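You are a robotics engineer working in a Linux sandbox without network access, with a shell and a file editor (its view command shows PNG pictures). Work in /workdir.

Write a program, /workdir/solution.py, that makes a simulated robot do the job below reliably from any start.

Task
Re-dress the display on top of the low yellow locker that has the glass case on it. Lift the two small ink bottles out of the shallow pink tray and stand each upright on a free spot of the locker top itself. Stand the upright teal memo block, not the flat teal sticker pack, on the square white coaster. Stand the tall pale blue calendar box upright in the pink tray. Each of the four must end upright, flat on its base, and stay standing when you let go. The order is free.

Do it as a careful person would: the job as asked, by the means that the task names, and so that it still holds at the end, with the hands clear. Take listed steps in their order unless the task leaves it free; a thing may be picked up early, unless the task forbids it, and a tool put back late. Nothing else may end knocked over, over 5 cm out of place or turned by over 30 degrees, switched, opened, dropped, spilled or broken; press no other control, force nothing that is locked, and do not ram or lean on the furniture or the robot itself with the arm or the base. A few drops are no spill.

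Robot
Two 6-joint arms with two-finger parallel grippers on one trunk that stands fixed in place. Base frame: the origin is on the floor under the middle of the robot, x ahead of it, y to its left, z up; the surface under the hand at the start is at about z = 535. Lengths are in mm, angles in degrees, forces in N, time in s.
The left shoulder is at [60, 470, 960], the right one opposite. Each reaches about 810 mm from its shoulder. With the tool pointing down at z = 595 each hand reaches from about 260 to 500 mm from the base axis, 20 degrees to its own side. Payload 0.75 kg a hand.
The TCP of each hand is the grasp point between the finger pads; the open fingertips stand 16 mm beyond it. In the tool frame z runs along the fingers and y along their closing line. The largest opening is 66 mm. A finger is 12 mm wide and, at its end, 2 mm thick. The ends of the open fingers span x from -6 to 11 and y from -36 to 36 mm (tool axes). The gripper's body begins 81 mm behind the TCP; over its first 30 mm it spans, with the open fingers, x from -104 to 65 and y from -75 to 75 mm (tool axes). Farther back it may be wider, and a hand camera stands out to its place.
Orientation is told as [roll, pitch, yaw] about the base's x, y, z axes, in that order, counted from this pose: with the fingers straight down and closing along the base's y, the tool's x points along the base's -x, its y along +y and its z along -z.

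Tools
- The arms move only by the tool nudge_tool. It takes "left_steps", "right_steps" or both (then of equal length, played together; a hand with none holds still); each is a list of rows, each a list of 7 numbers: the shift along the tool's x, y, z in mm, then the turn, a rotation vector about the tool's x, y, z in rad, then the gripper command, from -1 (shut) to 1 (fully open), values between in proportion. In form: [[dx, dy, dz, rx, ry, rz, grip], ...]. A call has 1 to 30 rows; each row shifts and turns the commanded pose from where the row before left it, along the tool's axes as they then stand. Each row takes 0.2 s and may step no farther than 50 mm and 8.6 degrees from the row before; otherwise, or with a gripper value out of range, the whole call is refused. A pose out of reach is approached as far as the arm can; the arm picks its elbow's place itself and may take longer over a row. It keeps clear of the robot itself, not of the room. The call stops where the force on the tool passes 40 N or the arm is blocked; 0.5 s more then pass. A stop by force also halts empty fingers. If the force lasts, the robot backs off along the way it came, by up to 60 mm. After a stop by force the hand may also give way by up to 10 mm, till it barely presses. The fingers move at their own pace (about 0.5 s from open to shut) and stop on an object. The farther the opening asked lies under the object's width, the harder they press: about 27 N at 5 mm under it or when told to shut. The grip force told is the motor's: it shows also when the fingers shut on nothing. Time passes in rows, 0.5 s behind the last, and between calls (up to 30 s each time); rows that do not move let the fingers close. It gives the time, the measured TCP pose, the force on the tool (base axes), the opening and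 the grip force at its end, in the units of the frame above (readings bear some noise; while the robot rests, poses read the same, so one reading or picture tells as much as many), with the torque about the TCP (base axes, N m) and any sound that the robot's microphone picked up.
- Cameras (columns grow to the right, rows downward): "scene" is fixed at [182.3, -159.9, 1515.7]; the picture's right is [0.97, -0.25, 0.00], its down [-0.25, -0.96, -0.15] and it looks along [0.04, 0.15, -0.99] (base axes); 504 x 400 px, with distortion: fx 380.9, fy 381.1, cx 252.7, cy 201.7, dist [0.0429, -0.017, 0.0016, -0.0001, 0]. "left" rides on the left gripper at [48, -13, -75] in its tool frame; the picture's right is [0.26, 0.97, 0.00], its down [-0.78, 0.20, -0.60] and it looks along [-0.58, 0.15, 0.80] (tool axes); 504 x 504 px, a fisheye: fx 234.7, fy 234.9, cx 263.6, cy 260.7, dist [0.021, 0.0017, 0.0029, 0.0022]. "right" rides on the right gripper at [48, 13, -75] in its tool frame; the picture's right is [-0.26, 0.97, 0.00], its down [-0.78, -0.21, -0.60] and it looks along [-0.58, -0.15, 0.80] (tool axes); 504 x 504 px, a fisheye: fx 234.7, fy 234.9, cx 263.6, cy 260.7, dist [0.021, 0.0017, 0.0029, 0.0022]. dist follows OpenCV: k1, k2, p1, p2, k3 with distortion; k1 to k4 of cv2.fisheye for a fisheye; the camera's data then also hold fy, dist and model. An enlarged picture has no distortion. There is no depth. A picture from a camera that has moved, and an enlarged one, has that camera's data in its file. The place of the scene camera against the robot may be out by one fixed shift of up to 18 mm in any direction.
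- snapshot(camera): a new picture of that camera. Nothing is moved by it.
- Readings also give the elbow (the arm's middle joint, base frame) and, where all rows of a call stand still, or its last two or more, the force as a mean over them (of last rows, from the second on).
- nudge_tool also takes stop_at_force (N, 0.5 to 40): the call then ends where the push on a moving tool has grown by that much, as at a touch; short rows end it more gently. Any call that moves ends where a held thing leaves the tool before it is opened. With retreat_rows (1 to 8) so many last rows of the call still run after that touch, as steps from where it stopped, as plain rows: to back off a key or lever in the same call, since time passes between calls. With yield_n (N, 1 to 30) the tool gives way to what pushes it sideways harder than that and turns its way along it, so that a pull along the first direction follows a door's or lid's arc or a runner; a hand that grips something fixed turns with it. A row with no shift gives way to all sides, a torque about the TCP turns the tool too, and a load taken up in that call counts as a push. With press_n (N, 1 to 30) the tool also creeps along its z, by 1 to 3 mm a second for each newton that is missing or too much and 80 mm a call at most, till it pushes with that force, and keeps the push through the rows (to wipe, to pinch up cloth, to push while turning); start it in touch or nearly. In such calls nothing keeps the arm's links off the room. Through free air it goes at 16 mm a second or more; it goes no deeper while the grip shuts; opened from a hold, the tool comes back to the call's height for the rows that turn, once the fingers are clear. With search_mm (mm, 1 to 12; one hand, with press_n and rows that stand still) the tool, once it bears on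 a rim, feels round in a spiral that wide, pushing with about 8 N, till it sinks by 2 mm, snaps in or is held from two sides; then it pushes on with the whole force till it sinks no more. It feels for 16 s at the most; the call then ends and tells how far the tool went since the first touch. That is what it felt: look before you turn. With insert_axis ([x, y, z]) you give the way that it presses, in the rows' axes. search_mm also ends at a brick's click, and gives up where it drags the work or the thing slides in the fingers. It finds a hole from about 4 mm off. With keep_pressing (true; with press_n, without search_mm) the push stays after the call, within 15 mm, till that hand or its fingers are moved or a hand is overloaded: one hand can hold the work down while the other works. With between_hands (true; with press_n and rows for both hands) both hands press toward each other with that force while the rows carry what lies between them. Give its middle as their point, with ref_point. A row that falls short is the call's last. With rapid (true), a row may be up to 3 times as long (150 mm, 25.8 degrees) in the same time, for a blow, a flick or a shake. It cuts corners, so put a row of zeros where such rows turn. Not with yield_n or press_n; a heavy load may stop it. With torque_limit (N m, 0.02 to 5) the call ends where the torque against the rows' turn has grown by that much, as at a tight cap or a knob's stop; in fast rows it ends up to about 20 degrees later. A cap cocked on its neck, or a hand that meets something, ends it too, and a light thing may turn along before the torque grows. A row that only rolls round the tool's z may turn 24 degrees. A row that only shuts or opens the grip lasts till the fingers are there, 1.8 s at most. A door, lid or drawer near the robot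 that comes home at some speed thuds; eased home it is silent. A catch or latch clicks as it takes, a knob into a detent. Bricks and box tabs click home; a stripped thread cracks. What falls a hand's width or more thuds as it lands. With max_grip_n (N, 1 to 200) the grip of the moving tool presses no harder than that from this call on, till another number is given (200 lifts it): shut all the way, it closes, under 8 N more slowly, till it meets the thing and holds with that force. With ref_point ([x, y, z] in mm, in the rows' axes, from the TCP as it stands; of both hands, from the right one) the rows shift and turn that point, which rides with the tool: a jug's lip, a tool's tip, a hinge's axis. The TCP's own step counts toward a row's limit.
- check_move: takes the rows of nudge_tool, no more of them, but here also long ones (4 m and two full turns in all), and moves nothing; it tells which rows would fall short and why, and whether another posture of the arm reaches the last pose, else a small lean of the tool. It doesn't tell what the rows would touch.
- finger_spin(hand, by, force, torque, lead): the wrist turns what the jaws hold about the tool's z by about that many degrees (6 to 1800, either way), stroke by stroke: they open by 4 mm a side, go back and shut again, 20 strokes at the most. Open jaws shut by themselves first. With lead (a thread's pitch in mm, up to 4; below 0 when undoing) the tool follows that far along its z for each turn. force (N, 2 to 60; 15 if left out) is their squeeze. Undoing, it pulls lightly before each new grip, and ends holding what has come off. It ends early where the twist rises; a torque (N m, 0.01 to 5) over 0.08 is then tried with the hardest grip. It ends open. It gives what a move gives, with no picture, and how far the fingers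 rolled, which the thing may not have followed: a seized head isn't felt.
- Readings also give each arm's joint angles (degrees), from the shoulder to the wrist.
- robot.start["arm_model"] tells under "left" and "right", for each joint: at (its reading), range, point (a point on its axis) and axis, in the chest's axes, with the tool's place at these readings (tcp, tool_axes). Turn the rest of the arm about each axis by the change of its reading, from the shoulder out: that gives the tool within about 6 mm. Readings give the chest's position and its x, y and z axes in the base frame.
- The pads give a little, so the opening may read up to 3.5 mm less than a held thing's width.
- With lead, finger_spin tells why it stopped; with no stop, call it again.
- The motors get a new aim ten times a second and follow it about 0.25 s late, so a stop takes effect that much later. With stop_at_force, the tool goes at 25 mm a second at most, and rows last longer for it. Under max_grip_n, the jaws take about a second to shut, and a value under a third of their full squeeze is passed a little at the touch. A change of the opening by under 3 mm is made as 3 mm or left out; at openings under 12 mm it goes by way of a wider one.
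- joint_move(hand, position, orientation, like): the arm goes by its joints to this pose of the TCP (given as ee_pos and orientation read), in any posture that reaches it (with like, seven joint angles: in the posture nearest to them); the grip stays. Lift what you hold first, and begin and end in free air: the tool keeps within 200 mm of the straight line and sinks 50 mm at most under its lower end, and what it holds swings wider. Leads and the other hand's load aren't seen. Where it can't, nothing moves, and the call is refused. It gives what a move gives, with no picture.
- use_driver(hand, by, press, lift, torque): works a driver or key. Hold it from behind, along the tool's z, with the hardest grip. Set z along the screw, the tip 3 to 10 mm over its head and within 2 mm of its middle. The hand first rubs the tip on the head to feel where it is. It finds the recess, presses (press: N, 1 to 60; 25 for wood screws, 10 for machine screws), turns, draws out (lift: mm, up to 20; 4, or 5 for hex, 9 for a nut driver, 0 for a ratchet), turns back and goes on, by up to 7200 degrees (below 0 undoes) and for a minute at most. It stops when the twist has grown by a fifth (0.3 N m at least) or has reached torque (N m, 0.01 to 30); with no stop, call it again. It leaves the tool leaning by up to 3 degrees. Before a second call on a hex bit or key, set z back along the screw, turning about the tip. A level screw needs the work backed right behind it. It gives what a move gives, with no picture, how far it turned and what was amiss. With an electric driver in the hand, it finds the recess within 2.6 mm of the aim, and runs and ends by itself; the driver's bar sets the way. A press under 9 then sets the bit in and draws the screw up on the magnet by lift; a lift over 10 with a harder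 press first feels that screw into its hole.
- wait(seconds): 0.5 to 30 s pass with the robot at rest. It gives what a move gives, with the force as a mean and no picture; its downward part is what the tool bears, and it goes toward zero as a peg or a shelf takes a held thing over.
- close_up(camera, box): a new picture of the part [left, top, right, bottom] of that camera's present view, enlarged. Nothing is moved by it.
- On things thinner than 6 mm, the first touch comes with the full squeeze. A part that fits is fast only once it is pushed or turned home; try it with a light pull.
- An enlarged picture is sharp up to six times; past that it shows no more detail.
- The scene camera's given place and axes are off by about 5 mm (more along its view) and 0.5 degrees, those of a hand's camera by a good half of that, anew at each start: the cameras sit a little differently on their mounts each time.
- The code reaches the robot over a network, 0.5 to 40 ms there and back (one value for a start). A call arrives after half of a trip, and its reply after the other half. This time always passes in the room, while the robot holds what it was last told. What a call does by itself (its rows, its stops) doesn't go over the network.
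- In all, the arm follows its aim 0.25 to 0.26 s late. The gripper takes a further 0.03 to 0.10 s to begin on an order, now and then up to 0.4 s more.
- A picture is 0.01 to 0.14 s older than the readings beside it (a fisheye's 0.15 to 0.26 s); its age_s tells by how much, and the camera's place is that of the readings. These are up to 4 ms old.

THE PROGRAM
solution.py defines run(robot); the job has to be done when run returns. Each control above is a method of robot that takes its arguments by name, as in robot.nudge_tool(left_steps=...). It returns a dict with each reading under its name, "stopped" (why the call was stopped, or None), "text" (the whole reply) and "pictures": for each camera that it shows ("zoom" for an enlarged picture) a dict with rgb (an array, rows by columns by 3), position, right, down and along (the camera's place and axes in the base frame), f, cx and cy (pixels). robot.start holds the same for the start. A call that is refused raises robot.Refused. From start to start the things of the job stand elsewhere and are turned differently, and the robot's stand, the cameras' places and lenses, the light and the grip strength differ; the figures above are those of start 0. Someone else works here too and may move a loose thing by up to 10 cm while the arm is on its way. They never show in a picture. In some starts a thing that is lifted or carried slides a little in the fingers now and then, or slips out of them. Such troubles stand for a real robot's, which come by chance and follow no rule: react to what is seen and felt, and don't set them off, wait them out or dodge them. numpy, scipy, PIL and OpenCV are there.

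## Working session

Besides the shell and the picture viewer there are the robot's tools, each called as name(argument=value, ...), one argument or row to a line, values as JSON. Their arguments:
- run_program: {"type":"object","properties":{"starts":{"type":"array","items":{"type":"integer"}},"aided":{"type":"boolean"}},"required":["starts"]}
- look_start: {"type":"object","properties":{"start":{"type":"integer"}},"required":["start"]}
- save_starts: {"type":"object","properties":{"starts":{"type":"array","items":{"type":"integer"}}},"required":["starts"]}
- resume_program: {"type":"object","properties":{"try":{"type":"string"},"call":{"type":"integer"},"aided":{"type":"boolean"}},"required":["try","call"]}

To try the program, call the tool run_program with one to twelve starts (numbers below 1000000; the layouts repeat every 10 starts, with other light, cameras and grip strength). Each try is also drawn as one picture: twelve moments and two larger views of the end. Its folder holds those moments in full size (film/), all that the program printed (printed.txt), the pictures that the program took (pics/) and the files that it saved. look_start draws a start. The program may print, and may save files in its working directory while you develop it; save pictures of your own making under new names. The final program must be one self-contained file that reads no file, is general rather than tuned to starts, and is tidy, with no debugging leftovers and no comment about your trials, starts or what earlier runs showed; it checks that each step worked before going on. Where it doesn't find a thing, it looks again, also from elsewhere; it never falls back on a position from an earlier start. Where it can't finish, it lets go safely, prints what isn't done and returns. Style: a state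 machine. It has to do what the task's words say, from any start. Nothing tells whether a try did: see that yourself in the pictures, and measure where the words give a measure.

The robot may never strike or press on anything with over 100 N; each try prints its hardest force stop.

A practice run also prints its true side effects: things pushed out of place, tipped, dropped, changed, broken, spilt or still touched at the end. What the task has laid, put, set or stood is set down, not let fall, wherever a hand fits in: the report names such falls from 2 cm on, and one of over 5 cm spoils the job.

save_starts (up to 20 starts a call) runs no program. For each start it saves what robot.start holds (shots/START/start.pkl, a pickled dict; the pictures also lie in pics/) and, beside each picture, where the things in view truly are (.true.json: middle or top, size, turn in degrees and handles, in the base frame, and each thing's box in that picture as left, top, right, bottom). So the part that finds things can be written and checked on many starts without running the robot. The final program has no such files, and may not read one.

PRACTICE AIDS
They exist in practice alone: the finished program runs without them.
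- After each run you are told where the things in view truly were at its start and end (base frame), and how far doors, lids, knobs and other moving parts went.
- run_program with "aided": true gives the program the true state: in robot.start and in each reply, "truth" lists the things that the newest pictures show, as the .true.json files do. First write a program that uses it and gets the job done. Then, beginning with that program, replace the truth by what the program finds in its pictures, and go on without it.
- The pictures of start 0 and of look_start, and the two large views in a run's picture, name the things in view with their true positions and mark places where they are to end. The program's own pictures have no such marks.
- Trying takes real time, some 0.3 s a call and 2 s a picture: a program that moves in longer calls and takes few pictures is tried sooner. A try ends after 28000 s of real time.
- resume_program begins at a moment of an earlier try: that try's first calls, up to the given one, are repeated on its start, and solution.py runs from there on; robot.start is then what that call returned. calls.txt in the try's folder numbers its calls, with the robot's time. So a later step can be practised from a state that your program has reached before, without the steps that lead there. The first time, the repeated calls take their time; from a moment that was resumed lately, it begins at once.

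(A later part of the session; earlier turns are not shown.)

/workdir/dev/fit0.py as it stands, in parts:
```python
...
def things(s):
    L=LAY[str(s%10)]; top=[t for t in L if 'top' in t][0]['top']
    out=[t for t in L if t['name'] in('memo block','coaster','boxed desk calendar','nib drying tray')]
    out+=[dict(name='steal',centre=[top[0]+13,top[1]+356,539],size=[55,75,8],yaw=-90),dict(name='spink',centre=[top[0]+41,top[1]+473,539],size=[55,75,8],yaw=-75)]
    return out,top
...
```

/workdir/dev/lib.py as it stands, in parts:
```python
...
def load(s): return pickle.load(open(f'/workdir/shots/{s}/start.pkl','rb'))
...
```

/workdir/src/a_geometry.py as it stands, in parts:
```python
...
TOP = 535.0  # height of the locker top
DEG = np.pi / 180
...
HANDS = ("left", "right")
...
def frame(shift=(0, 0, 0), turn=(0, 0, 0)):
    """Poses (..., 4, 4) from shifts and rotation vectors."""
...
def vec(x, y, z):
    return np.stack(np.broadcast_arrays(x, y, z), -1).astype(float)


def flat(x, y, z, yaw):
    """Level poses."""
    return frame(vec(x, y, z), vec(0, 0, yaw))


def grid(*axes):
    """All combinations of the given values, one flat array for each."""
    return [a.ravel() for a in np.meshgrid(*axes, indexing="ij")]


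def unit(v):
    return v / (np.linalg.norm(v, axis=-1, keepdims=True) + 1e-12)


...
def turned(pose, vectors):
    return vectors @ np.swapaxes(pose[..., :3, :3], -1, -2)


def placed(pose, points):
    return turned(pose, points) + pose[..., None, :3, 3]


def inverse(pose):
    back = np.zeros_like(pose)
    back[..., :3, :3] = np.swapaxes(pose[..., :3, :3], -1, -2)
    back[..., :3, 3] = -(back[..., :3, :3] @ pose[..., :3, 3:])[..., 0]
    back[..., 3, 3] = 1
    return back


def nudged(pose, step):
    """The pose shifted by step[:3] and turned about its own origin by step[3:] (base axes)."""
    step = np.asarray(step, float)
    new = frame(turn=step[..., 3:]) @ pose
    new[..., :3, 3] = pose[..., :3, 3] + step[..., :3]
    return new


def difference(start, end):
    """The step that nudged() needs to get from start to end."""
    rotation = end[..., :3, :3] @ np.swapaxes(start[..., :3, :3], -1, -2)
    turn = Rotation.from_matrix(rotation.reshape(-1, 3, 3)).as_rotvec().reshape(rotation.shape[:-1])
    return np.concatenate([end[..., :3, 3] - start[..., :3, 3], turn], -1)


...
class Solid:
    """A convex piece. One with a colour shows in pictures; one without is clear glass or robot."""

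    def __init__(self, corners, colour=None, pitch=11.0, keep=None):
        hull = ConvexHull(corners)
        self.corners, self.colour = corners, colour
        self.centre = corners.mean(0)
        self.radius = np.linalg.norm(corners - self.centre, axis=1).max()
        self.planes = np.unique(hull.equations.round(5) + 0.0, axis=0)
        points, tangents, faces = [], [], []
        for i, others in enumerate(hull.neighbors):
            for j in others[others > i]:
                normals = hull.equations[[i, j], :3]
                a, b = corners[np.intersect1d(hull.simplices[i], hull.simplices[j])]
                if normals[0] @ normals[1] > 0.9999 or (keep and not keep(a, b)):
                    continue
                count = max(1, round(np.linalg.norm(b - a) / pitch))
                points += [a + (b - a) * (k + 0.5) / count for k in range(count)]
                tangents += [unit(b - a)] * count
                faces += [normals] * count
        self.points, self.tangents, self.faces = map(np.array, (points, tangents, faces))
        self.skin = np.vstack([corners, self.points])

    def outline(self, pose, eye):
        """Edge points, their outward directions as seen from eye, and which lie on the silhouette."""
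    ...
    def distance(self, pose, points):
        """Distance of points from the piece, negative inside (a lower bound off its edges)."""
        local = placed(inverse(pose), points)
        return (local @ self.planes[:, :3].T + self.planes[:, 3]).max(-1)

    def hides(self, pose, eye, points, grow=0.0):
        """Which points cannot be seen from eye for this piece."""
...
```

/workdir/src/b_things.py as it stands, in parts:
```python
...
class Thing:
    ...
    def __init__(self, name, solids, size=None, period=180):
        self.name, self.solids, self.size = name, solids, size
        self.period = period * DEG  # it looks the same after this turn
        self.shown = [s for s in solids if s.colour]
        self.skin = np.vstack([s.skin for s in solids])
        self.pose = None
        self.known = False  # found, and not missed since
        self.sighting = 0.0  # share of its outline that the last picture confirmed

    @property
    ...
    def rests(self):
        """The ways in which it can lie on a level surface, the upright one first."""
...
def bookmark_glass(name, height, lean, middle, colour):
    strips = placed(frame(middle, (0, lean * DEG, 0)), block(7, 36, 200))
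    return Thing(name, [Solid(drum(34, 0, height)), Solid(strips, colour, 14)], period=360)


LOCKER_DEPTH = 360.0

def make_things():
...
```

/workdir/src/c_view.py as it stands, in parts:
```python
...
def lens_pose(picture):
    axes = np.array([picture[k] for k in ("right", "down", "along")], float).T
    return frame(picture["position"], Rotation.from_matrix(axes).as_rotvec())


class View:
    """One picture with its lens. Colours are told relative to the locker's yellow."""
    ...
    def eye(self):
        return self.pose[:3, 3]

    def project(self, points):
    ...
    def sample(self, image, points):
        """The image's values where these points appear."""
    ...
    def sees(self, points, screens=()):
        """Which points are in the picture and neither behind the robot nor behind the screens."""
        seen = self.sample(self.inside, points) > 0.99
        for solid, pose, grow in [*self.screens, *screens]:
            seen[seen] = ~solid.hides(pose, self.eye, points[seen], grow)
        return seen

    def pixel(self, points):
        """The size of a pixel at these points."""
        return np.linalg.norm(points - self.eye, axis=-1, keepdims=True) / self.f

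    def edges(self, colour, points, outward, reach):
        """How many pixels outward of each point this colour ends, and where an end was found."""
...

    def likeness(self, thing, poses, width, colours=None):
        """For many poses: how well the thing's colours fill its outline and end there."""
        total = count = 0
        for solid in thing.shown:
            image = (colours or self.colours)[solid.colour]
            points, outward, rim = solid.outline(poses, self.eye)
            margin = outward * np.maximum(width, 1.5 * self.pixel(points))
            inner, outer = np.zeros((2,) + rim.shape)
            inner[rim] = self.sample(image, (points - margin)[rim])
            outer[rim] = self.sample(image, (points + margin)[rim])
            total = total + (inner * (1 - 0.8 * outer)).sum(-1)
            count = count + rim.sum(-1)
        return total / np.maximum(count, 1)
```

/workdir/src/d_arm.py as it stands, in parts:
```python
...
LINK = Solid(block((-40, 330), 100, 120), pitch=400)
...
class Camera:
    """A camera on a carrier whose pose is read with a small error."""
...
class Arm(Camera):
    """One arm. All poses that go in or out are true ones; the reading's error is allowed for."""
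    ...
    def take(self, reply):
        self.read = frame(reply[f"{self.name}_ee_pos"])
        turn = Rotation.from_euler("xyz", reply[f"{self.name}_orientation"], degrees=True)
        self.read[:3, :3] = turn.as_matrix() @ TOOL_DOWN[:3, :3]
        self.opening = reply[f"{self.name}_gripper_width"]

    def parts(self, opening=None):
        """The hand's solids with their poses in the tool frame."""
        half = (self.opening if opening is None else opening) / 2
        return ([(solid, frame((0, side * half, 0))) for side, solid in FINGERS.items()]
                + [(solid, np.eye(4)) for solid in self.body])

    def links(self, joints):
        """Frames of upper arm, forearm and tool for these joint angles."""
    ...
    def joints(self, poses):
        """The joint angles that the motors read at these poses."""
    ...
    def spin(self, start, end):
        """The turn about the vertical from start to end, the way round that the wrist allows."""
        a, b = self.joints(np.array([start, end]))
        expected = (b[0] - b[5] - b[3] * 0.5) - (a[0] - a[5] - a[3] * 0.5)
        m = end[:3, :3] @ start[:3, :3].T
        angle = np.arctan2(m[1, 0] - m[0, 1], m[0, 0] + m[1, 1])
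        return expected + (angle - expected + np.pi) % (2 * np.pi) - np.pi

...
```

```bash
cd /workdir && sed -i 's/expected = (b\[0\] - b\[5\] - b\[3\] \* 0.5) - (a\[0\] - a\[5\] - a\[3\] \* 0.5)/expected = (b - a) @ (1, 0, 0, -1, 0, -1)/' src/d_arm.py && cat > src/e_world.py <<'EOF'


# --------------------------------------------------------------------- world

class World:
    """Where the things stand and how far each camera is off, with one joint covariance."""

    def __init__(self, robot):
        self.robot = robot
        self.arms = [Arm(robot, name) for name in HANDS]
        picture = robot.start["pictures"]["scene"]
        self.scene = Camera("scene", lens_pose(picture), picture)
        self.things = {thing.name: thing for thing in make_things()}
        members = [*self.things.values(), self.scene, *self.arms]
        self.slots = {member: slice(6 * i, 6 * i + 6) for i, member in enumerate(members)}
        self.spread = np.eye(6 * len(members))
        self.doubt(self.scene, 10, 0.6)
        for arm in self.arms:
            self.doubt(arm, 8, (2.5, 2.5, 5))

    @property
    def known(self):
        return [thing for thing in self.things.values() if thing.known]

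    def holder(self, thing):
        return next((arm for arm in self.arms if arm.load is thing), None)

    def doubt(self, member, shift, degrees, afresh=False):
        """Add to the uncertainty of a pose."""
        slot = self.slots[member]
        if afresh:
            self.spread[slot] = self.spread[:, slot] = 0
        sigma = np.r_[np.ones(3) * shift, np.ones(3) * degrees * DEG]
        self.spread[slot, slot] += np.diag(sigma ** 2)

    def put(self, thing, pose):
        """Start over with this pose for the thing."""
        thing.pose, thing.known = pose, True
        if self.holder(thing):
            thing.hold = inverse(self.holder(thing).pose) @ pose
            self.doubt(thing, 3, 3, afresh=True)
        elif thing.name.endswith("glass"):
            self.doubt(thing, (15, 15, 2), (1, 2, 15), afresh=True)
        else:
            self.doubt(thing, (15, 15, 0.5), (0.3, 0.3, 15), afresh=True)

    def refresh(self):
        """Let held things ride with their hands."""
        for arm in self.arms:
            if arm.load:
                arm.load.pose = arm.pose @ arm.load.hold

    def shift(self, step):
        for member, slot in self.slots.items():
            if isinstance(member, Camera):
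                member.error = member.error + step[slot]
            elif self.holder(member):
                hand = self.holder(member).pose
                member.hold = inverse(hand) @ nudged(hand @ member.hold, step[slot])
            elif member.known:
                member.pose = nudged(member.pose, step[slot])
        self.refresh()

    def floor(self, points):
        """The height of what a thing would stand on at these points."""
        height = np.full(points.shape[:-1], TOP)
        for base in (self.things["tray"], self.things["coaster"]):
            if base.known:
                probe = vec(points[..., 0], points[..., 1], TOP + 2)
                height[base.solids[0].distance(base.pose, probe) < 0] = TOP + 4
        return height

    def inland(self, points):
        """How far these points lie from the long edges of the locker top."""
        locker = self.things["locker"]
        return LOCKER_DEPTH / 2 - np.abs(placed(inverse(locker.pose), points)[..., 0])

    # --- looking

    def look(self, camera, wanted=()):
        """Take a picture and bring everything up to date; wanted things are sought everywhere."""
        view = View(self.robot.snapshot(camera=camera.name)["pictures"][camera.name])
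        self.digest(camera, view, wanted)
        return view

    def digest(self, camera, view, wanted=()):
        self.refresh()
        if camera in self.arms:
            camera.read[:3, 3] += view.eye - (camera.read @ camera.mount)[:3, 3]
            way = difference(camera.last_look, camera.read) * (1, 1, 1, 200, 200, 25)
            way = min(np.linalg.norm(way), 200)
            self.doubt(camera, 0.4 + 0.04 * way, 0.15 + 0.015 * way)
            camera.last_look = camera.read
        for thing in self.known:
            if self.holder(thing):
                self.doubt(thing, 1.5, 1.5)
            else:
                self.doubt(thing, (0.3, 0.3, 0), (0, 0, 0.3))
        spread, total = self.fit(camera, view)
        for thing in self.things.values():
            missed = thing.known and thing.visible > 0.3 and thing.sighting < 0.5
            if self.holder(thing) not in (None, camera):
                continue
            if missed or (not thing.known and thing in wanted):
                pose = self.search(view, thing)
                if pose is not None:
                    self.shift(-total)
                    self.put(thing, pose)
                    spread, total = self.fit(camera, view)
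        self.spread = spread

    def aim(self, camera, view):
        """Put the picture where its camera is believed to be, and note what the robot hides."""
        view.pose = camera.pose @ camera.mount
        view.screens = []
        for arm in self.arms:
            grow = 3 if arm is camera else 14
            view.screens += [(solid, arm.pose @ pose, grow) for solid, pose in arm.parts()
                             if solid.distance(arm.pose @ pose, view.eye[None]) > grow + 1]
            view.screens += [(LINK, pose, grow) for pose in arm.links(arm.joints(arm.pose))[:2]]

    def measure(self, camera, view, reach):
        """Rows of the linear system: how far each visible bit of outline is off, in pixels."""
        self.aim(camera, view)
        rows, gaps, noise = [np.zeros((0, len(self.spread)))], [[]], [[]]
        solids = [(solid, thing) for thing in self.known for solid in thing.shown]
        for thing in self.known:
            thing.visible = thing.sighting = whole = shown = matched = 0
            if self.holder(thing) not in (None, camera):
                continue
            for solid in thing.shown:
                points, outward, rim = solid.outline(thing.pose, view.eye)
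                whole += rim.sum()
                screens = [(other, owner.pose, 0.5 if owner is thing else 1.5)
                           for other, owner in solids if other is not solid]
                rim[rim] = view.sees(points[rim] + (0, 0, 2.5), screens)
                behind = points + 200 * unit(points - view.eye)
                for other, pose, grow in screens:
                    if other.colour == solid.colour:
                        rim[rim] = ~other.hides(pose, view.eye, behind[rim], grow)
                if not rim.any():
                    continue
                points, outward = points[rim], outward[rim]
                gap, found = view.edges(solid.colour, points, outward, reach)
                pixel = view.pixel(points)
                row = np.zeros((len(points), len(self.spread)))
                for member, sign in ((thing, 1), (camera, 0 if self.holder(thing) else -1)):
                    lever = np.cross(points - member.pose[:3, 3], outward)
                    row[:, self.slots[member]] = sign * np.c_[outward, lever] / pixel
                sigma = np.hypot(0.5, solid.roughness / pixel[:, 0])
                shown += len(points)
                matched += (found & (np.abs(gap) < 2 * sigma + 0.3)).sum()
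                rows.append(row[found])
                gaps.append(gap[found])
                noise.append(sigma[found])
            thing.visible, thing.sighting = shown / max(whole, 1), matched / max(shown, 1)
        return np.vstack(rows), np.concatenate(gaps), np.concatenate(noise)

    def fit(self, camera, view):
        """Move all poses till the outlines match the picture. Gives the covariance and the change."""
        prior = np.linalg.inv(self.spread)
        total = np.zeros(len(prior))
        for reach in (5, 4, 3, 3) if camera is self.scene else (24, 18, 12, 8, 5, 4, 4):
            rows, gaps, noise = self.measure(camera, view, reach)
            step = np.zeros(len(prior))
            for _ in range(4):
                misfit = (gaps - rows @ step) / np.maximum(2 * noise, reach / 2 - 1)
                weighted = rows.T / (2 * noise * (1 + misfit ** 2)) ** 2
                information = prior + weighted @ rows
                step = np.linalg.solve(information, weighted @ gaps - prior @ total)
            self.shift(step)
            total += step
        self.measure(camera, view, 4)
        return np.linalg.inv(information), total

    def candidates(self, view, thing, image):
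        """Poses in which the thing might be, going by where its colour shows."""
        if thing.name == "locker":
            x, yaw = grid(np.arange(300, 600, 4), np.arange(-3, 3.1) * DEG)
            return flat(x, 0, TOP, yaw)
        if self.holder(thing):
            along, down, tilt = grid(np.arange(-20, 21, 2), np.arange(-10, 31, 2), np.arange(-21, 22, 3))
            slides = frame(vec(along, 0, down), vec(0, tilt * DEG, 0))
            return self.holder(thing).pose @ slides @ thing.hold
        x, y = grid(np.arange(150, 700, thing.pitch), np.arange(-600, 600, thing.pitch))
        spots = vec(x, y, TOP)
        spots = spots[self.inland(spots) > 10]
        if thing.pose is not None:
            spots = spots[np.linalg.norm(spots - thing.pose[:3, 3], axis=1) < 200]
        if thing.size:
            spots[:, 2] = self.floor(spots)
        solid, poses = thing.shown[-1], []
        probes = solid.centre + 0.7 * (solid.corners - solid.centre)
        for rest in thing.rests() if thing.pose is not None else [np.eye(4)]:
            period = thing.period if rest[2, 2] > 0.9 else 2 * np.pi
            for yaw in np.arange(0, period - 0.01, 8 * DEG):
                turn = flat(0, 0, 0, yaw) @ rest
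                filled = view.sample(image, spots[:, None] + placed(turn, probes)).mean(1)
                best = np.argsort(-filled)[:120]
                poses.append(frame(spots[best[filled[best] > 0.25]]) @ turn)
        return np.concatenate(poses)

    def search(self, view, thing):
        """The pose that explains the picture clearly better than the one believed, if there is one."""
        taken = [(solid, other.pose) for other in self.known for solid in other.shown
                 if other is not thing and other.sighting >= 0.5 and other.name != "locker"
                 and (other.size or not thing.size or other.name != "tray")]
        free = 1 - view.mask(taken + [screen[:2] for screen in view.screens])
        colours = {solid.colour: view.colours[solid.colour] * free for solid in thing.shown}
        poses = self.candidates(view, thing, colours[thing.shown[-1].colour])
        if not len(poses):
            return None
        scores = view.likeness(thing, poses, 2.5, colours)
        best = np.argmax(scores - 0.08 * (poses[:, 2, 2] < 0.5))
        before = view.likeness(thing, thing.pose[None], 2.5, colours)[0] if thing.known else 0
        thing.score = scores[best]
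        return poses[best] if scores[best] > max(0.35, before + 0.12) else None
EOF
python3 - <<'EOF'
p='/workdir/src/c_view.py'; s=open(p).read()
s=s.replace('''    def pixel(self, points):''','''    def mask(self, solids):
        """The pixels that these (solid, pose) pairs cover."""
        covered = np.zeros(self.inside.shape, np.float32)
        for solid, pose in solids:
            points = placed(pose, solid.skin)
            points = points[unit(points - self.eye) @ self.pose[:3, 2] > 0.2]
            if len(points):
                hull = cv2.convexHull(np.stack(self.project(points), -1).round().astype(np.int32))
                cv2.fillConvexPoly(covered, hull, 1)
        return covered

    def pixel(self, points):''')
open(p,'w').write(s)
p='/workdir/src/a_geometry.py'; s=open(p).read()
s=s.replace('''pitch=11.0, keep=None):''','''pitch=11.0, keep=None, roughness=0.4):''')
s=s.replace('''self.corners, self.colour = corners, colour''','''self.corners, self.colour, self.roughness = corners, colour, roughness''')
open(p,'w').write(s)
p='/workdir/src/b_things.py'; s=open(p).read()
s=s.replace('''        self.sighting = 0.0  # share of its outline that the last picture confirmed
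''','''        self.hold = None  # its pose in the tool frame while it is held
        self.visible = 0.0  # share of its outline that the last picture could show
        self.sighting = 0.0  # share of that which the picture confirmed
        self.pitch = 3.0 if self.shown[-1].radius < 30 else 5.0  # of the grid it is sought on
''')
s=s.replace("Solid(strips, colour, 14)","Solid(strips, colour, 14, roughness=2)")
open(p,'w').write(s)
EOF
cat > dev/env.py <<'EOF'
import sys,time; sys.path.insert(0,'/workdir/dev')
from lib import *
exec(''.join(open(f).read() for f in sorted(glob.glob('/workdir/src/[a-z]_*.py'))))
np.set_printoptions(precision=1,suppress=True,linewidth=200)
LAY=json.load(open('/workdir/dev/layouts.json'))
NAMES={'nib drying tray':'tray','coaster':'coaster','memo block':'memo block','boxed desk calendar':'calendar box','ink bottle':'bottle'}
def yawof(T): return np.degrees(np.arctan2(T[1,0],T[0,0]))
def errs(w,L):
    out={}
    for t in w.things.values():
        c=[x for x in L if NAMES.get(x['name'],'?') in t.name and 'glass' not in t.name]
        if not c: continue
        if not t.known: out[t.name]=None; continue
        x=min(c,key=lambda x:np.linalg.norm(np.array(x['centre'][:2])-t.pose[:2,3])); per=np.degrees(t.period)
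        out[t.name]=np.r_[t.pose[:2,3]-x['centre'][:2],(yawof(t.pose)-x['yaw']+per/2)%per-per/2]
    return out
def drawn(w,view,k=1.5,screens=False,gamma=1):
    im=cv2.resize((255*(view.rgb[:,:,::-1]/255)**gamma).astype(np.uint8),None,fx=k,fy=k,interpolation=cv2.INTER_CUBIC)
    items=[(s,t.pose,(0,0,255) if t.sighting>=.5 else (255,0,255)) for t in w.known for s in t.shown]
    if screens: items+=[(s,p,(0,255,0)) for s,p,g in view.screens]
    for s,T,col in items:
        P,o,rim=s.outline(T,view.eye)
        if s.colour=='yellow': rim[:]=True
        u,v=view.project(P[rim])
        for a,b in zip(u,v):
            if abs(a)<1e4 and abs(b)<1e4: cv2.circle(im,(int((a+.5)*k),int((b+.5)*k)),1,col,-1)
    return im
def sheet(ims,cols,path='/workdir/view/o.png'):
    h=max(i.shape[0] for i in ims);w=max(i.shape[1] for i in ims);rows=-(-len(ims)//cols)
    o=np.zeros((rows*h,cols*w,3),np.uint8)
    for n,i in enumerate(ims): o[n//cols*h:n//cols*h+i.shape[0],n%cols*w:n%cols*w+i.shape[1]]=i
    cv2.imwrite(path,o)
class Fake:
    def __init__(s,start): s.start=start
EOF
cat > dev/t_log.py <<'EOF'
exec(open('/workdir/dev/env.py').read())
ims=[]
for s in map(int,sys.argv[1:]):
    D=pickle.load(open(f'runs/005_start{s}/log.pkl','rb')); w=World(Fake(D['start'])); A=dict(zip(HANDS,w.arms))
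    for i,e in enumerate(D['log']):
        t0=time.time()
        if 'r' in e:
            for a in w.arms: a.take(e['r'])
        if 'scene' in e: cam,v=w.scene,View(e['scene'])
        elif 'pic' in e and i in(3,4,8,13,16,21,27,28,40,45): cam,v=A[e['h']],View(e['pic'])
        else: continue
        w.digest(cam,v,w.things.values())
        print(s,i,cam.name[0],'%.1fs'%(time.time()-t0),cam.error*[1,1,1,57,57,57],' '.join('%s %d/%d'%(t.name[:3],t.sighting*100,t.visible*100) for t in w.known))
        if i in(2,16,45): ims.append(drawn(w,v,1.3,True))
        if i in(2,45): print('   ',{k[:3]:v for k,v in errs(w,LAY[str(s%10)]).items()},w.things['locker'].pose[:3,3],{t.name[:3]:round(t.score,2) for t in w.things.values() if hasattr(t,'score')})
sheet(ims,3)
EOF
python3 dev/t_log.py 1 8 | sed 's/array//g'
```

```text
1 2 s 4.2s [-0.2 -4.5  4.5  0.7  0.3 -3.1] loc 94/61 tra 97/100 coa 100/100 mem 77/100 cal 100/100 whi 48/70 bla 10/68 tea 100/100 pin 84/100 tal 83/100 low 100/100
    {'tra': ([-11.1,   7.8,  -3.3]), 'coa': ([ 0.1, 10.1, -3.5]), 'mem': ([ 7.1, -2.8, -3.1]), 'cal': ([-20.5,   0.6,  -3.9]), 'whi': ([-10. ,   8.8,  21.1]), 'bla': ([191.8, 500.7, -38. ])} [472.9   0.2 535. ] {'loc': np.float64(0.64), 'tra': np.float64(0.71), 'coa': np.float64(0.8), 'mem': np.float64(0.66), 'cal': np.float64(0.92), 'whi': np.float64(0.39), 'bla': np.float64(0.45), 'tea': np.float64(0.81), 'pin': np.float64(0.87), 'tal': np.float64(0.84), 'low': np.float64(0.76)}
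1 3 r 0.2s [-14.9  16.4   5.5   1.8  -2.6  -3.5] loc 100/32 tra 95/100 coa 96/71 mem 100/10 cal 100/100 whi 53/72 bla 0/0 tea 65/100 pin 100/23 tal 0/0 low 0/0
1 4 r 0.2s [-11.5  15.7   4.    2.7  -2.   -3.2] loc 100/27 tra 83/100 coa 94/100 mem 0/0 cal 100/60 whi 54/79 bla 0/0 tea 56/61 pin 42/26 tal 0/0 low 62/44
1 8 r 0.2s [-6.6 14.8  2.3  2.3 -2.6 -3.2] loc 28/35 tra 84/100 coa 100/26 mem 0/0 cal 96/66 whi 51/84 bla 0/0 tea 0/0 pin 0/0 tal 0/5 low 95/66
1 13 r 1.7s [-7.9  6.8  6.2  1.5 -2.7 -4.3] loc 100/27 tra 83/100 coa 94/100 mem 100/12 cal 100/4 whi 55/65 bla 47/52 tea 57/100 pin 50/100 tal 0/0 low 94/94
1 16 r 0.2s [-10.7  14.1   2.8   3.   -2.   -3.3] loc 100/27 tra 95/85 coa 93/84 mem 0/0 cal 75/56 whi 60/56 bla 0/0 tea 100/7 pin 0/0 tal 0/0 low 76/47
1 21 r 0.2s [-10.7   9.8   4.    2.7  -2.4  -3.3] loc 34/37 tra 80/100 coa 100/44 mem 88/42 cal 100/72 whi 70/77 bla 0/0 tea 50/76 pin 20/19 tal 0/5 low 100/22
1 27 l 0.2s [ 6.   2.8  1.8  1.3 -3.4 -9.7] loc 86/27 tra 64/81 coa 100/100 mem 75/100 cal 100/6 whi 67/63 bla 0/0 tea 100/100 pin 88/100 tal 0/0 low 0/0
1 28 l 0.5s [-0.   0.1  0.3  0.5 -3.7 -9.6] loc 100/16 tra 100/72 coa 100/100 mem 70/100 cal 0/0 whi 71/63 bla 0/0 tea 100/100 pin 100/53 tal 66/100 low 0/0
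1 40 l 0.2s [ -0.9  -2.4  -1.1   0.1  -3.1 -10.1] loc 100/18 tra 100/39 coa 100/100 mem 72/100 cal 0/0 whi 0/13 bla 0/0 tea 100/69 pin 0/0 tal 55/100 low 0/0
1 45 l 1.1s [ 3.  -4.4  1.1  1.7 -3.7 -9. ] loc 34/26 tra 85/56 coa 100/84 mem 75/100 cal 100/20 whi 50/18 bla 40/72 tea 100/100 pin 57/100 tal 79/66 low 100/16
    {'tra': ([-3.4, -0.4, -1.3]), 'coa': ([ 1.1,  3.1, -1.6]), 'mem': ([ 5.5, -1.6, -1.3]), 'cal': ([-7. , -3.9, -1.8]), 'whi': ([-3.9,  1. ,  2.1]), 'bla': ([233.6, 634.1,  42.7])} [479.9  -1.6 535. ] {'loc': np.float64(0.23), 'tra': np.float64(0.71), 'coa': np.float64(0.8), 'mem': np.float64(0.66), 'cal': np.float64(0.92), 'whi': np.float64(0.39), 'bla': np.float64(0.46), 'tea': np.float64(0.81), 'pin': np.float64(0.87), 'tal': np.float64(0.63), 'low': np.float64(0.76)}
8 2 s 3.9s [-2.4 -3.9 11.2  0.   0.2 -0.2] loc 51/94 tra 93/100 coa 100/100 mem 72/100 cal 100/100 whi 68/72 bla 44/65 tea 100/100 pin 88/100 tal 100/100 low 100/100
    {'tra': ([-15.9,   4.5,   0.3]), 'coa': ([-16.3,   6.1,  -0.2]), 'mem': ([-15.3,   7.5,   2.5]), 'cal': ([-15. ,   3.4,   0.2]), 'whi': ([-16. ,   4.8,   2.8]), 'bla': ([163.3, 677.3,  15. ])} [406.4  -0.1 535. ] {'loc': np.float64(0.43), 'tra': np.float64(0.83), 'coa': np.float64(0.92), 'mem': np.float64(0.68), 'cal': np.float64(0.91), 'whi': np.float64(0.48), 'bla': np.float64(0.47), 'tea': np.float64(0.72), 'pin': np.float64(0.97), 'tal': np.float64(0.87), 'low': np.float64(0.85)}
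8 3 r 0.2s [-0.8  1.5  4.8  1.5  4.6 -3.5] loc 32/36 tra 90/91 coa 100/60 mem 0/0 cal 100/70 whi 76/68 bla 0/0 tea 92/50 pin 0/0 tal 100/19 low 0/0
8 4 r 0.2s [-5.7 -1.5  2.3  1.   3.9 -3.6] loc 28/35 tra 84/100 coa 97/89 mem 0/0 cal 100/38 whi 81/94 bla 0/0 tea 72/84 pin 0/0 tal 0/0 low 0/0
8 8 r 0.2s [-7.4 -2.8  2.6  0.6  3.8 -3.6] loc 34/20 tra 89/100 coa 100/31 mem 0/0 cal 100/40 whi 76/77 bla 0/0 tea 0/0 pin 0/0 tal 0/0 low 100/58
8 13 r 1.4s [-2.6 -1.2  3.1  2.3  2.7 -3.7] loc 25/46 tra 91/100 coa 78/100 mem 0/0 cal 85/28 whi 77/79 bla 33/40 tea 65/100 pin 42/100 tal 80/13 low 95/63
8 16 r 0.8s [-6.3 -3.4  0.4  0.8  2.4 -4.2] loc 27/33 tra 100/86 coa 100/55 mem 0/0 cal 63/38 whi 58/77 bla 0/0 tea 0/0 pin 0/0 tal 0/0 low 0/0
8 21 r 0.2s [-5.   0.6  1.6  1.9  3.7 -3. ] loc 33/30 tra 91/100 coa 100/39 mem 77/22 cal 0/24 whi 62/65 bla 0/0 tea 100/34 pin 0/0 tal 100/72 low 100/36
8 27 l 1.6s [-8.1 10.1  7.3 -0.6  2.5 -0.4] loc 21/38 tra 100/62 coa 100/100 mem 100/70 cal 0/0 whi 75/9 bla 37/36 tea 100/100 pin 96/100 tal 0/0 low 0/0
8 28 l 0.2s [-11.6   9.1   3.5  -0.1   1.9  -0.2] loc 25/39 tra 91/75 coa 97/100 mem 80/100 cal 0/0 whi 72/40 bla 0/0 tea 100/100 pin 76/50 tal 76/47 low 0/0
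8 40 l 0.2s [-11.9  10.2   1.6   0.1   1.3   0.2] loc 30/32 tra 86/31 coa 97/100 mem 80/100 cal 0/0 whi 50/4 bla 0/0 tea 100/100 pin 0/0 tal 50/50 low 0/0
8 45 l 0.2s [-10.2   8.6   2.7  -0.6   2.   -0.8] loc 31/26 tra 100/43 coa 96/73 mem 100/100 cal 0/0 whi 0/0 bla 63/43 tea 100/100 pin 73/100 tal 90/58 low 100/33
    {'tra': ([-11.2,   2.9,   0.1]), 'coa': ([-12.6,   5.5,  -0.1]), 'mem': ([-10. ,   8. ,   0.9]), 'cal': ([ 45.7, -20.1,  53.9]), 'whi': ([-11.1,   3. ,  -0.1]), 'bla': ([167.7, 514.8,  21. ])} [416.   11.6 535.2] {'loc': np.float64(0.17), 'tra': np.float64(0.83), 'coa': np.float64(0.92), 'mem': np.float64(0.68), 'cal': np.float64(0.51), 'whi': np.float64(0.48), 'bla': np.float64(0.48), 'tea': np.float64(0.72), 'pin': np.float64(0.88), 'tal': np.float64(0.87), 'low': np.float64(0.85)}
```

View /workdir/view/o.png

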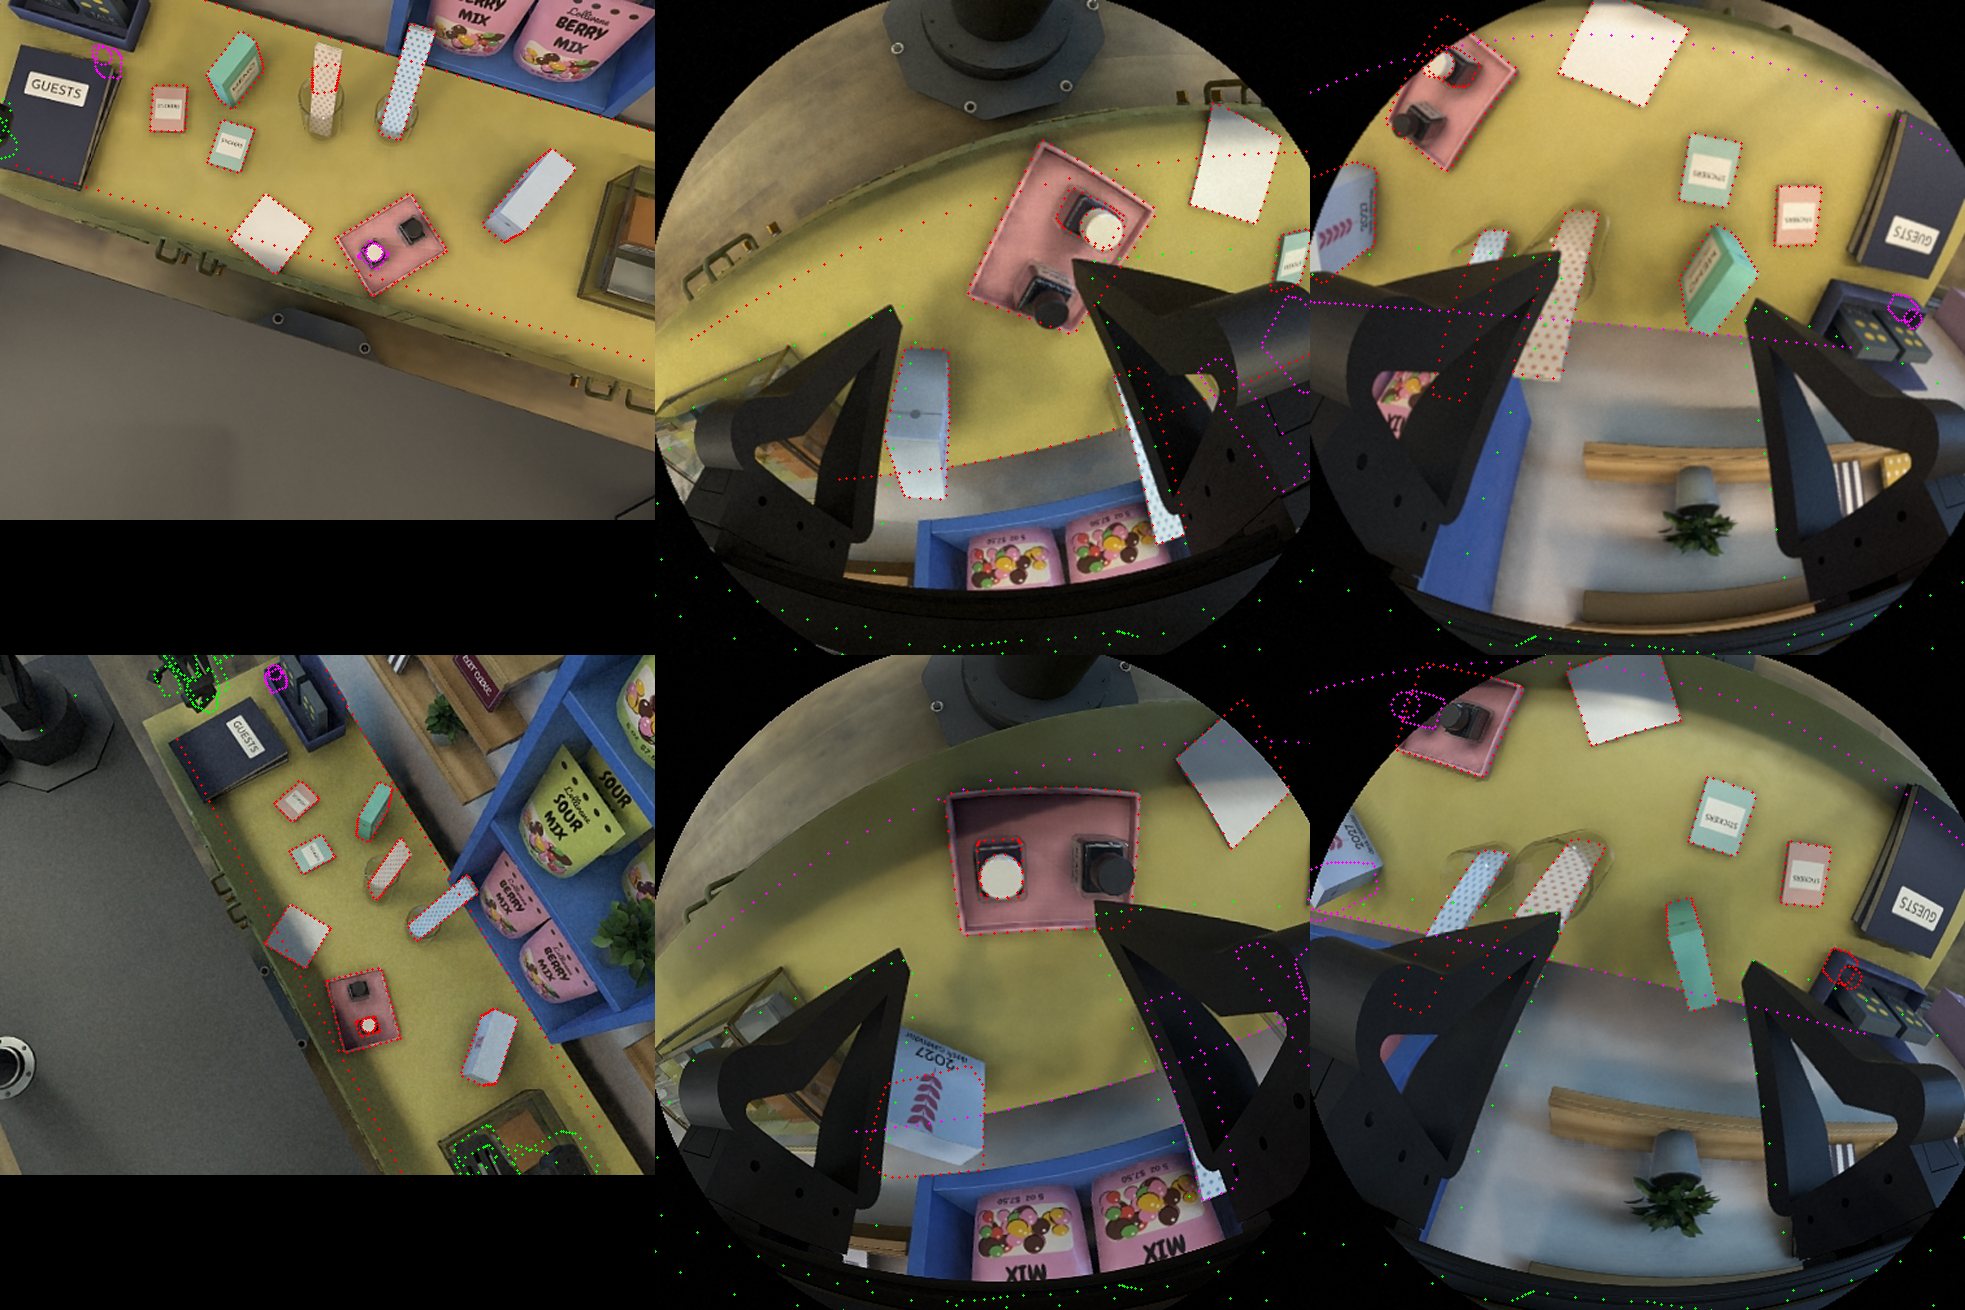

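```bash
cd /workdir && python3 - <<'EOF'
import re
p='/workdir/src/e_world.py'; s=open(p).read()
s=s.replace("self.doubt(self.scene, 10, 0.6)","self.doubt(self.scene, 10, 0.6, afresh=True)").replace("self.doubt(arm, 8, (2.5, 2.5, 5))","self.doubt(arm, 8, (2.5, 2.5, 5), afresh=True)")
s=s.replace('''        if thing.pose is not None:
            spots = spots[np.linalg.norm(spots - thing.pose[:3, 3], axis=1) < 200]
''','''        near = self.things["tray"].pose if thing.pose is None and "bottle" in thing.name else thing.pose
        if near is not None:
            spots = spots[np.linalg.norm(spots - near[:3, 3], axis=1) < 200]
''')
open(p,'w').write(s)
p='/workdir/src/c_view.py'; s=open(p).read()
i=s.index("    def likeness")
s=s[:i]+'''    def likeness(self, thing, poses, colours):
        """For many poses: how well the thing's colours fill its outline and end there."""
        total = length = 0
        for solid in thing.shown:
            points, outward, rim = solid.outline(poses, self.eye)
            sight = unit(points - self.eye)
            for other in thing.shown:
                if other is not solid:
                    rim &= ~other.hides(poses, self.eye, points + 200 * sight * (other.colour == solid.colour))
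            weight = rim * np.linalg.norm(np.cross(turned(poses, solid.tangents), sight), axis=-1)
            margin = outward * np.maximum(2.5, 1.5 * self.pixel(points))
            inner, outer = np.zeros((2,) + rim.shape)
            inner[rim] = self.sample(colours[solid.colour], (points - margin)[rim])
            outer[rim] = self.sample(colours[solid.colour], (points + margin)[rim])
            total = total + (weight * inner * (1 - 0.8 * outer)).sum(-1)
            length = length + weight.sum(-1)
        return total / np.maximum(length, 1)
'''
open(p,'w').write(s)
p='/workdir/src/e_world.py'; s=open(p).read()
s=s.replace("view.likeness(thing, poses, 2.5, colours)","view.likeness(thing, poses, colours)").replace("thing.pose[None], 2.5, colours","thing.pose[None], colours")
open(p,'w').write(s)
p='/workdir/src/b_things.py'; s=open(p).read()
s=s.replace("LOCKER_DEPTH = 360.0","LOCKER_DEPTH = 430.0")
open(p,'w').write(s)
EOF
cat > dev/v.py <<'EOF'
exec(open('/workdir/dev/env.py').read())
D=pickle.load(open('runs/005_start1/log.pkl','rb')); w=World(Fake(D['start'])); A=dict(zip(HANDS,w.arms))
for i,e in enumerate(D['log'][:4]):
    if 'r' in e:
        for a in w.arms: a.take(e['r'])
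    if 'scene' in e: w.digest(w.scene,View(e['scene']),w.things.values())
    if 'pic' in e: w.digest(A[e['h']],View(e['pic']))
D=pickle.load(open('runs/006_start1/log.pkl','rb')); ims=[]
for i,e in enumerate(D['log']):
    if 'r' in e:
        for a in w.arms: a.take(e['r'])
    if i not in (9,13): continue
    v=View(e['pic']); w.digest(A[e['h']],v)
    print(i,A[e['h']].error*[1,1,1,57,57,57],' '.join('%s %d/%d'%(t.name[:3],t.sighting*100,t.visible*100) for t in w.known))
    im=drawn(w,v,3,gamma=.7); y0=60*3 if i==9 else 110*3
    ims+= [im[y0:y0+600,330:1230], cv2.resize(np.uint8(255*v.colours['ink'][...,None].repeat(3,2)),None,fx=3,fy=3)[y0:y0+600,330:1230]]
sheet(ims,2)
EOF
python3 dev/v.py
```

```text
Traceback (most recent call last):
  File "/workdir/dev/v.py", line 13, in <module>
    v=View(e['pic']); w.digest(A[e['h']],v)
           ~^^^^^^^
KeyError: 'pic'
```

View /workdir/view/o.png

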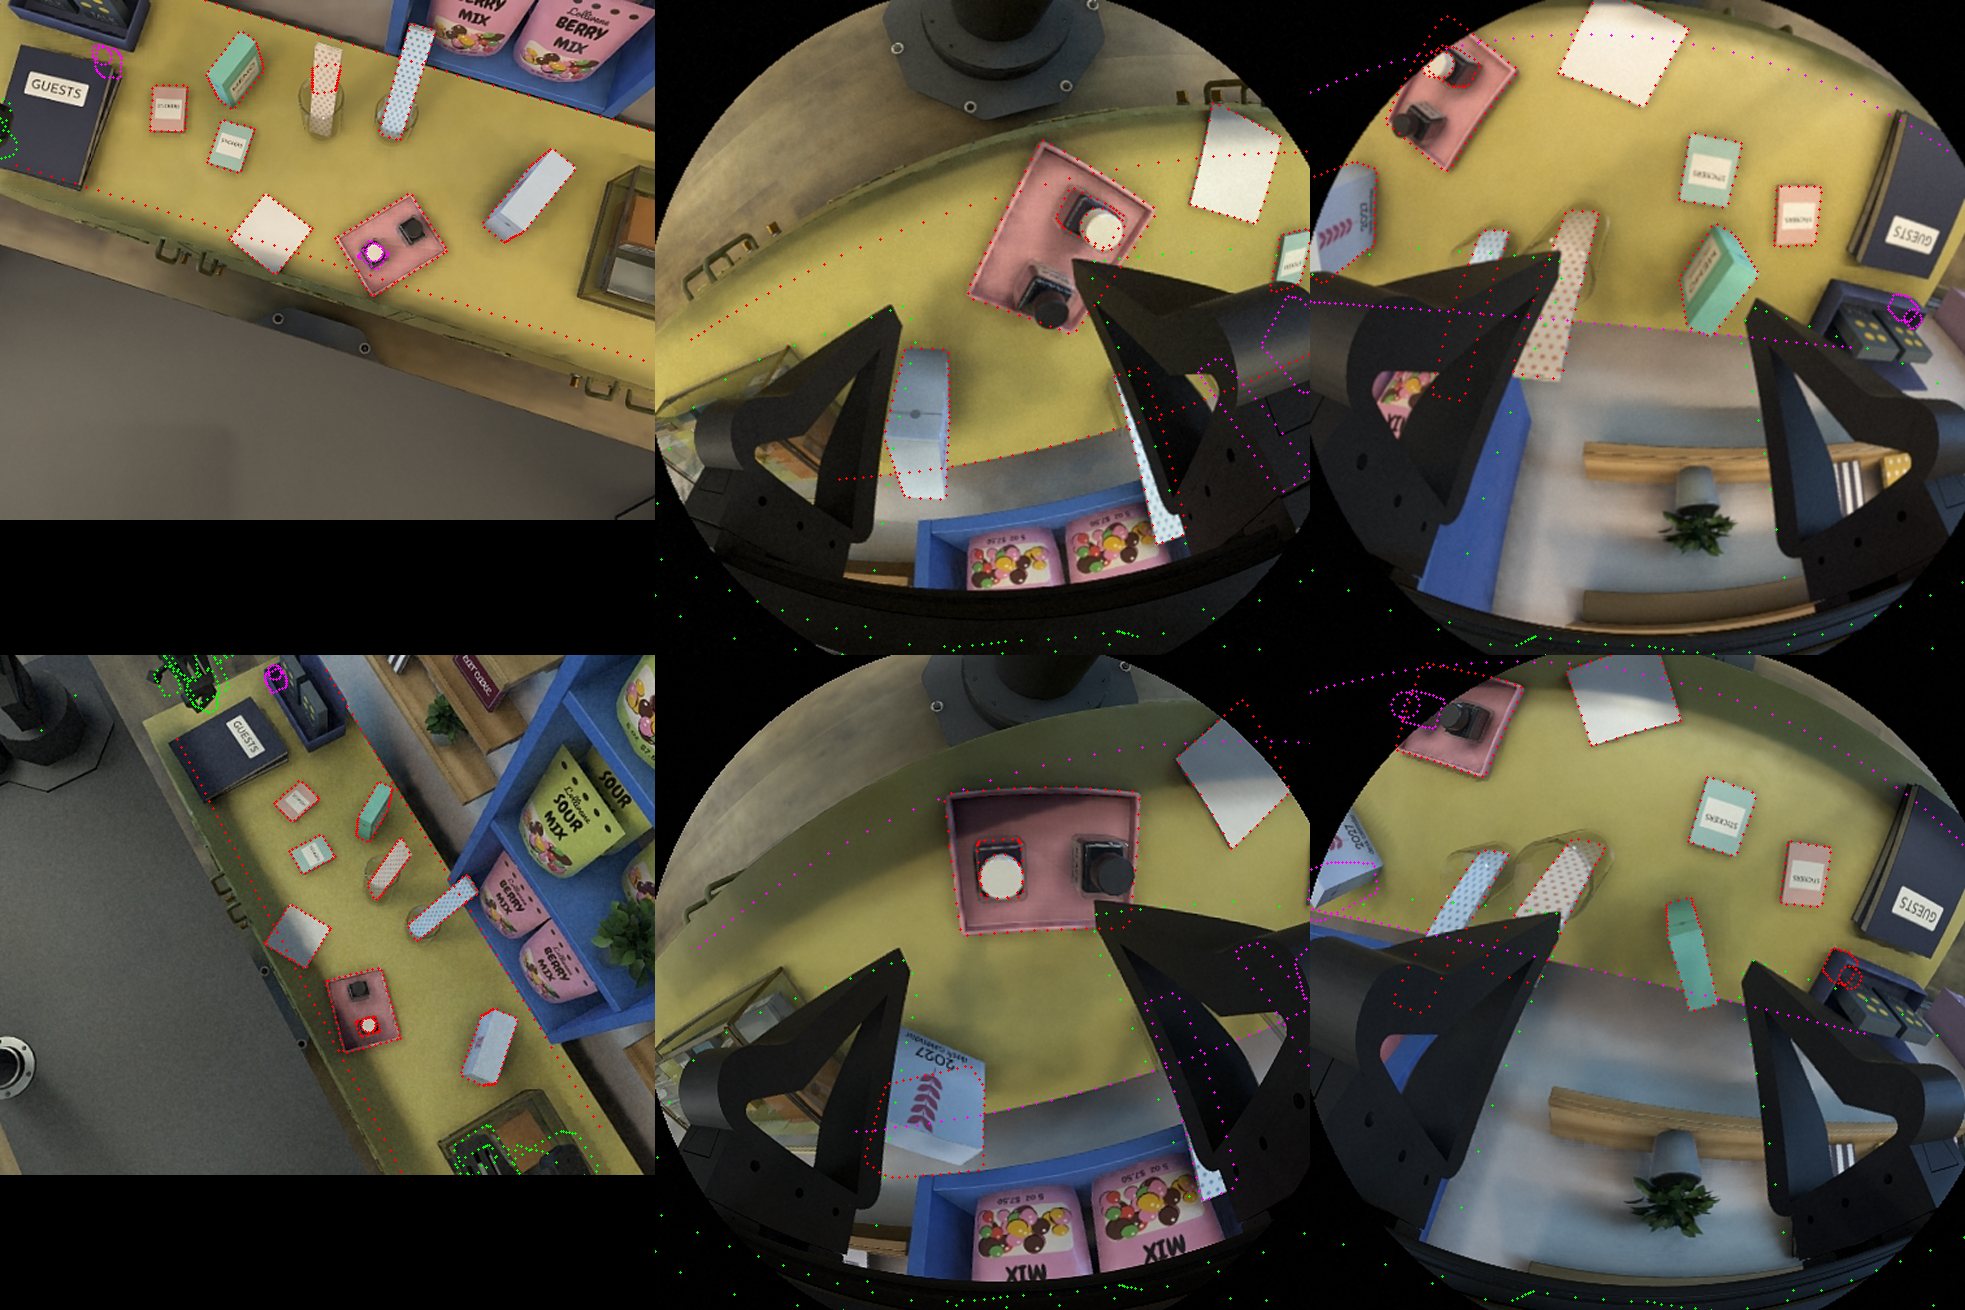

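```bash
cd /workdir && sed -i "s/if i not in (9,13): continue/if i<9 or 'pic' not in e or e['h']!='right': continue/; s/y0=60\*3 if i==9 else 110\*3/y0=60*3 if not ims else 110*3/" dev/v.py && python3 dev/v.py
```

```text
10 [-0.1 18.   3.7  2.4 -2.3 -1.5] loc 43/20 tra 100/100 coa 0/0 mem 0/0 cal 97/72 whi 60/63 bla 64/38 tea 0/0 pin 0/0 tal 100/22 low 100/5
14 [-8.6 14.   3.3  2.6 -1.7 -1.6] loc 65/20 tra 93/66 coa 0/0 mem 77/67 cal 100/24 whi 21/84 bla 77/40 tea 100/7 pin 0/0 tal 50/88 low 50/100
```

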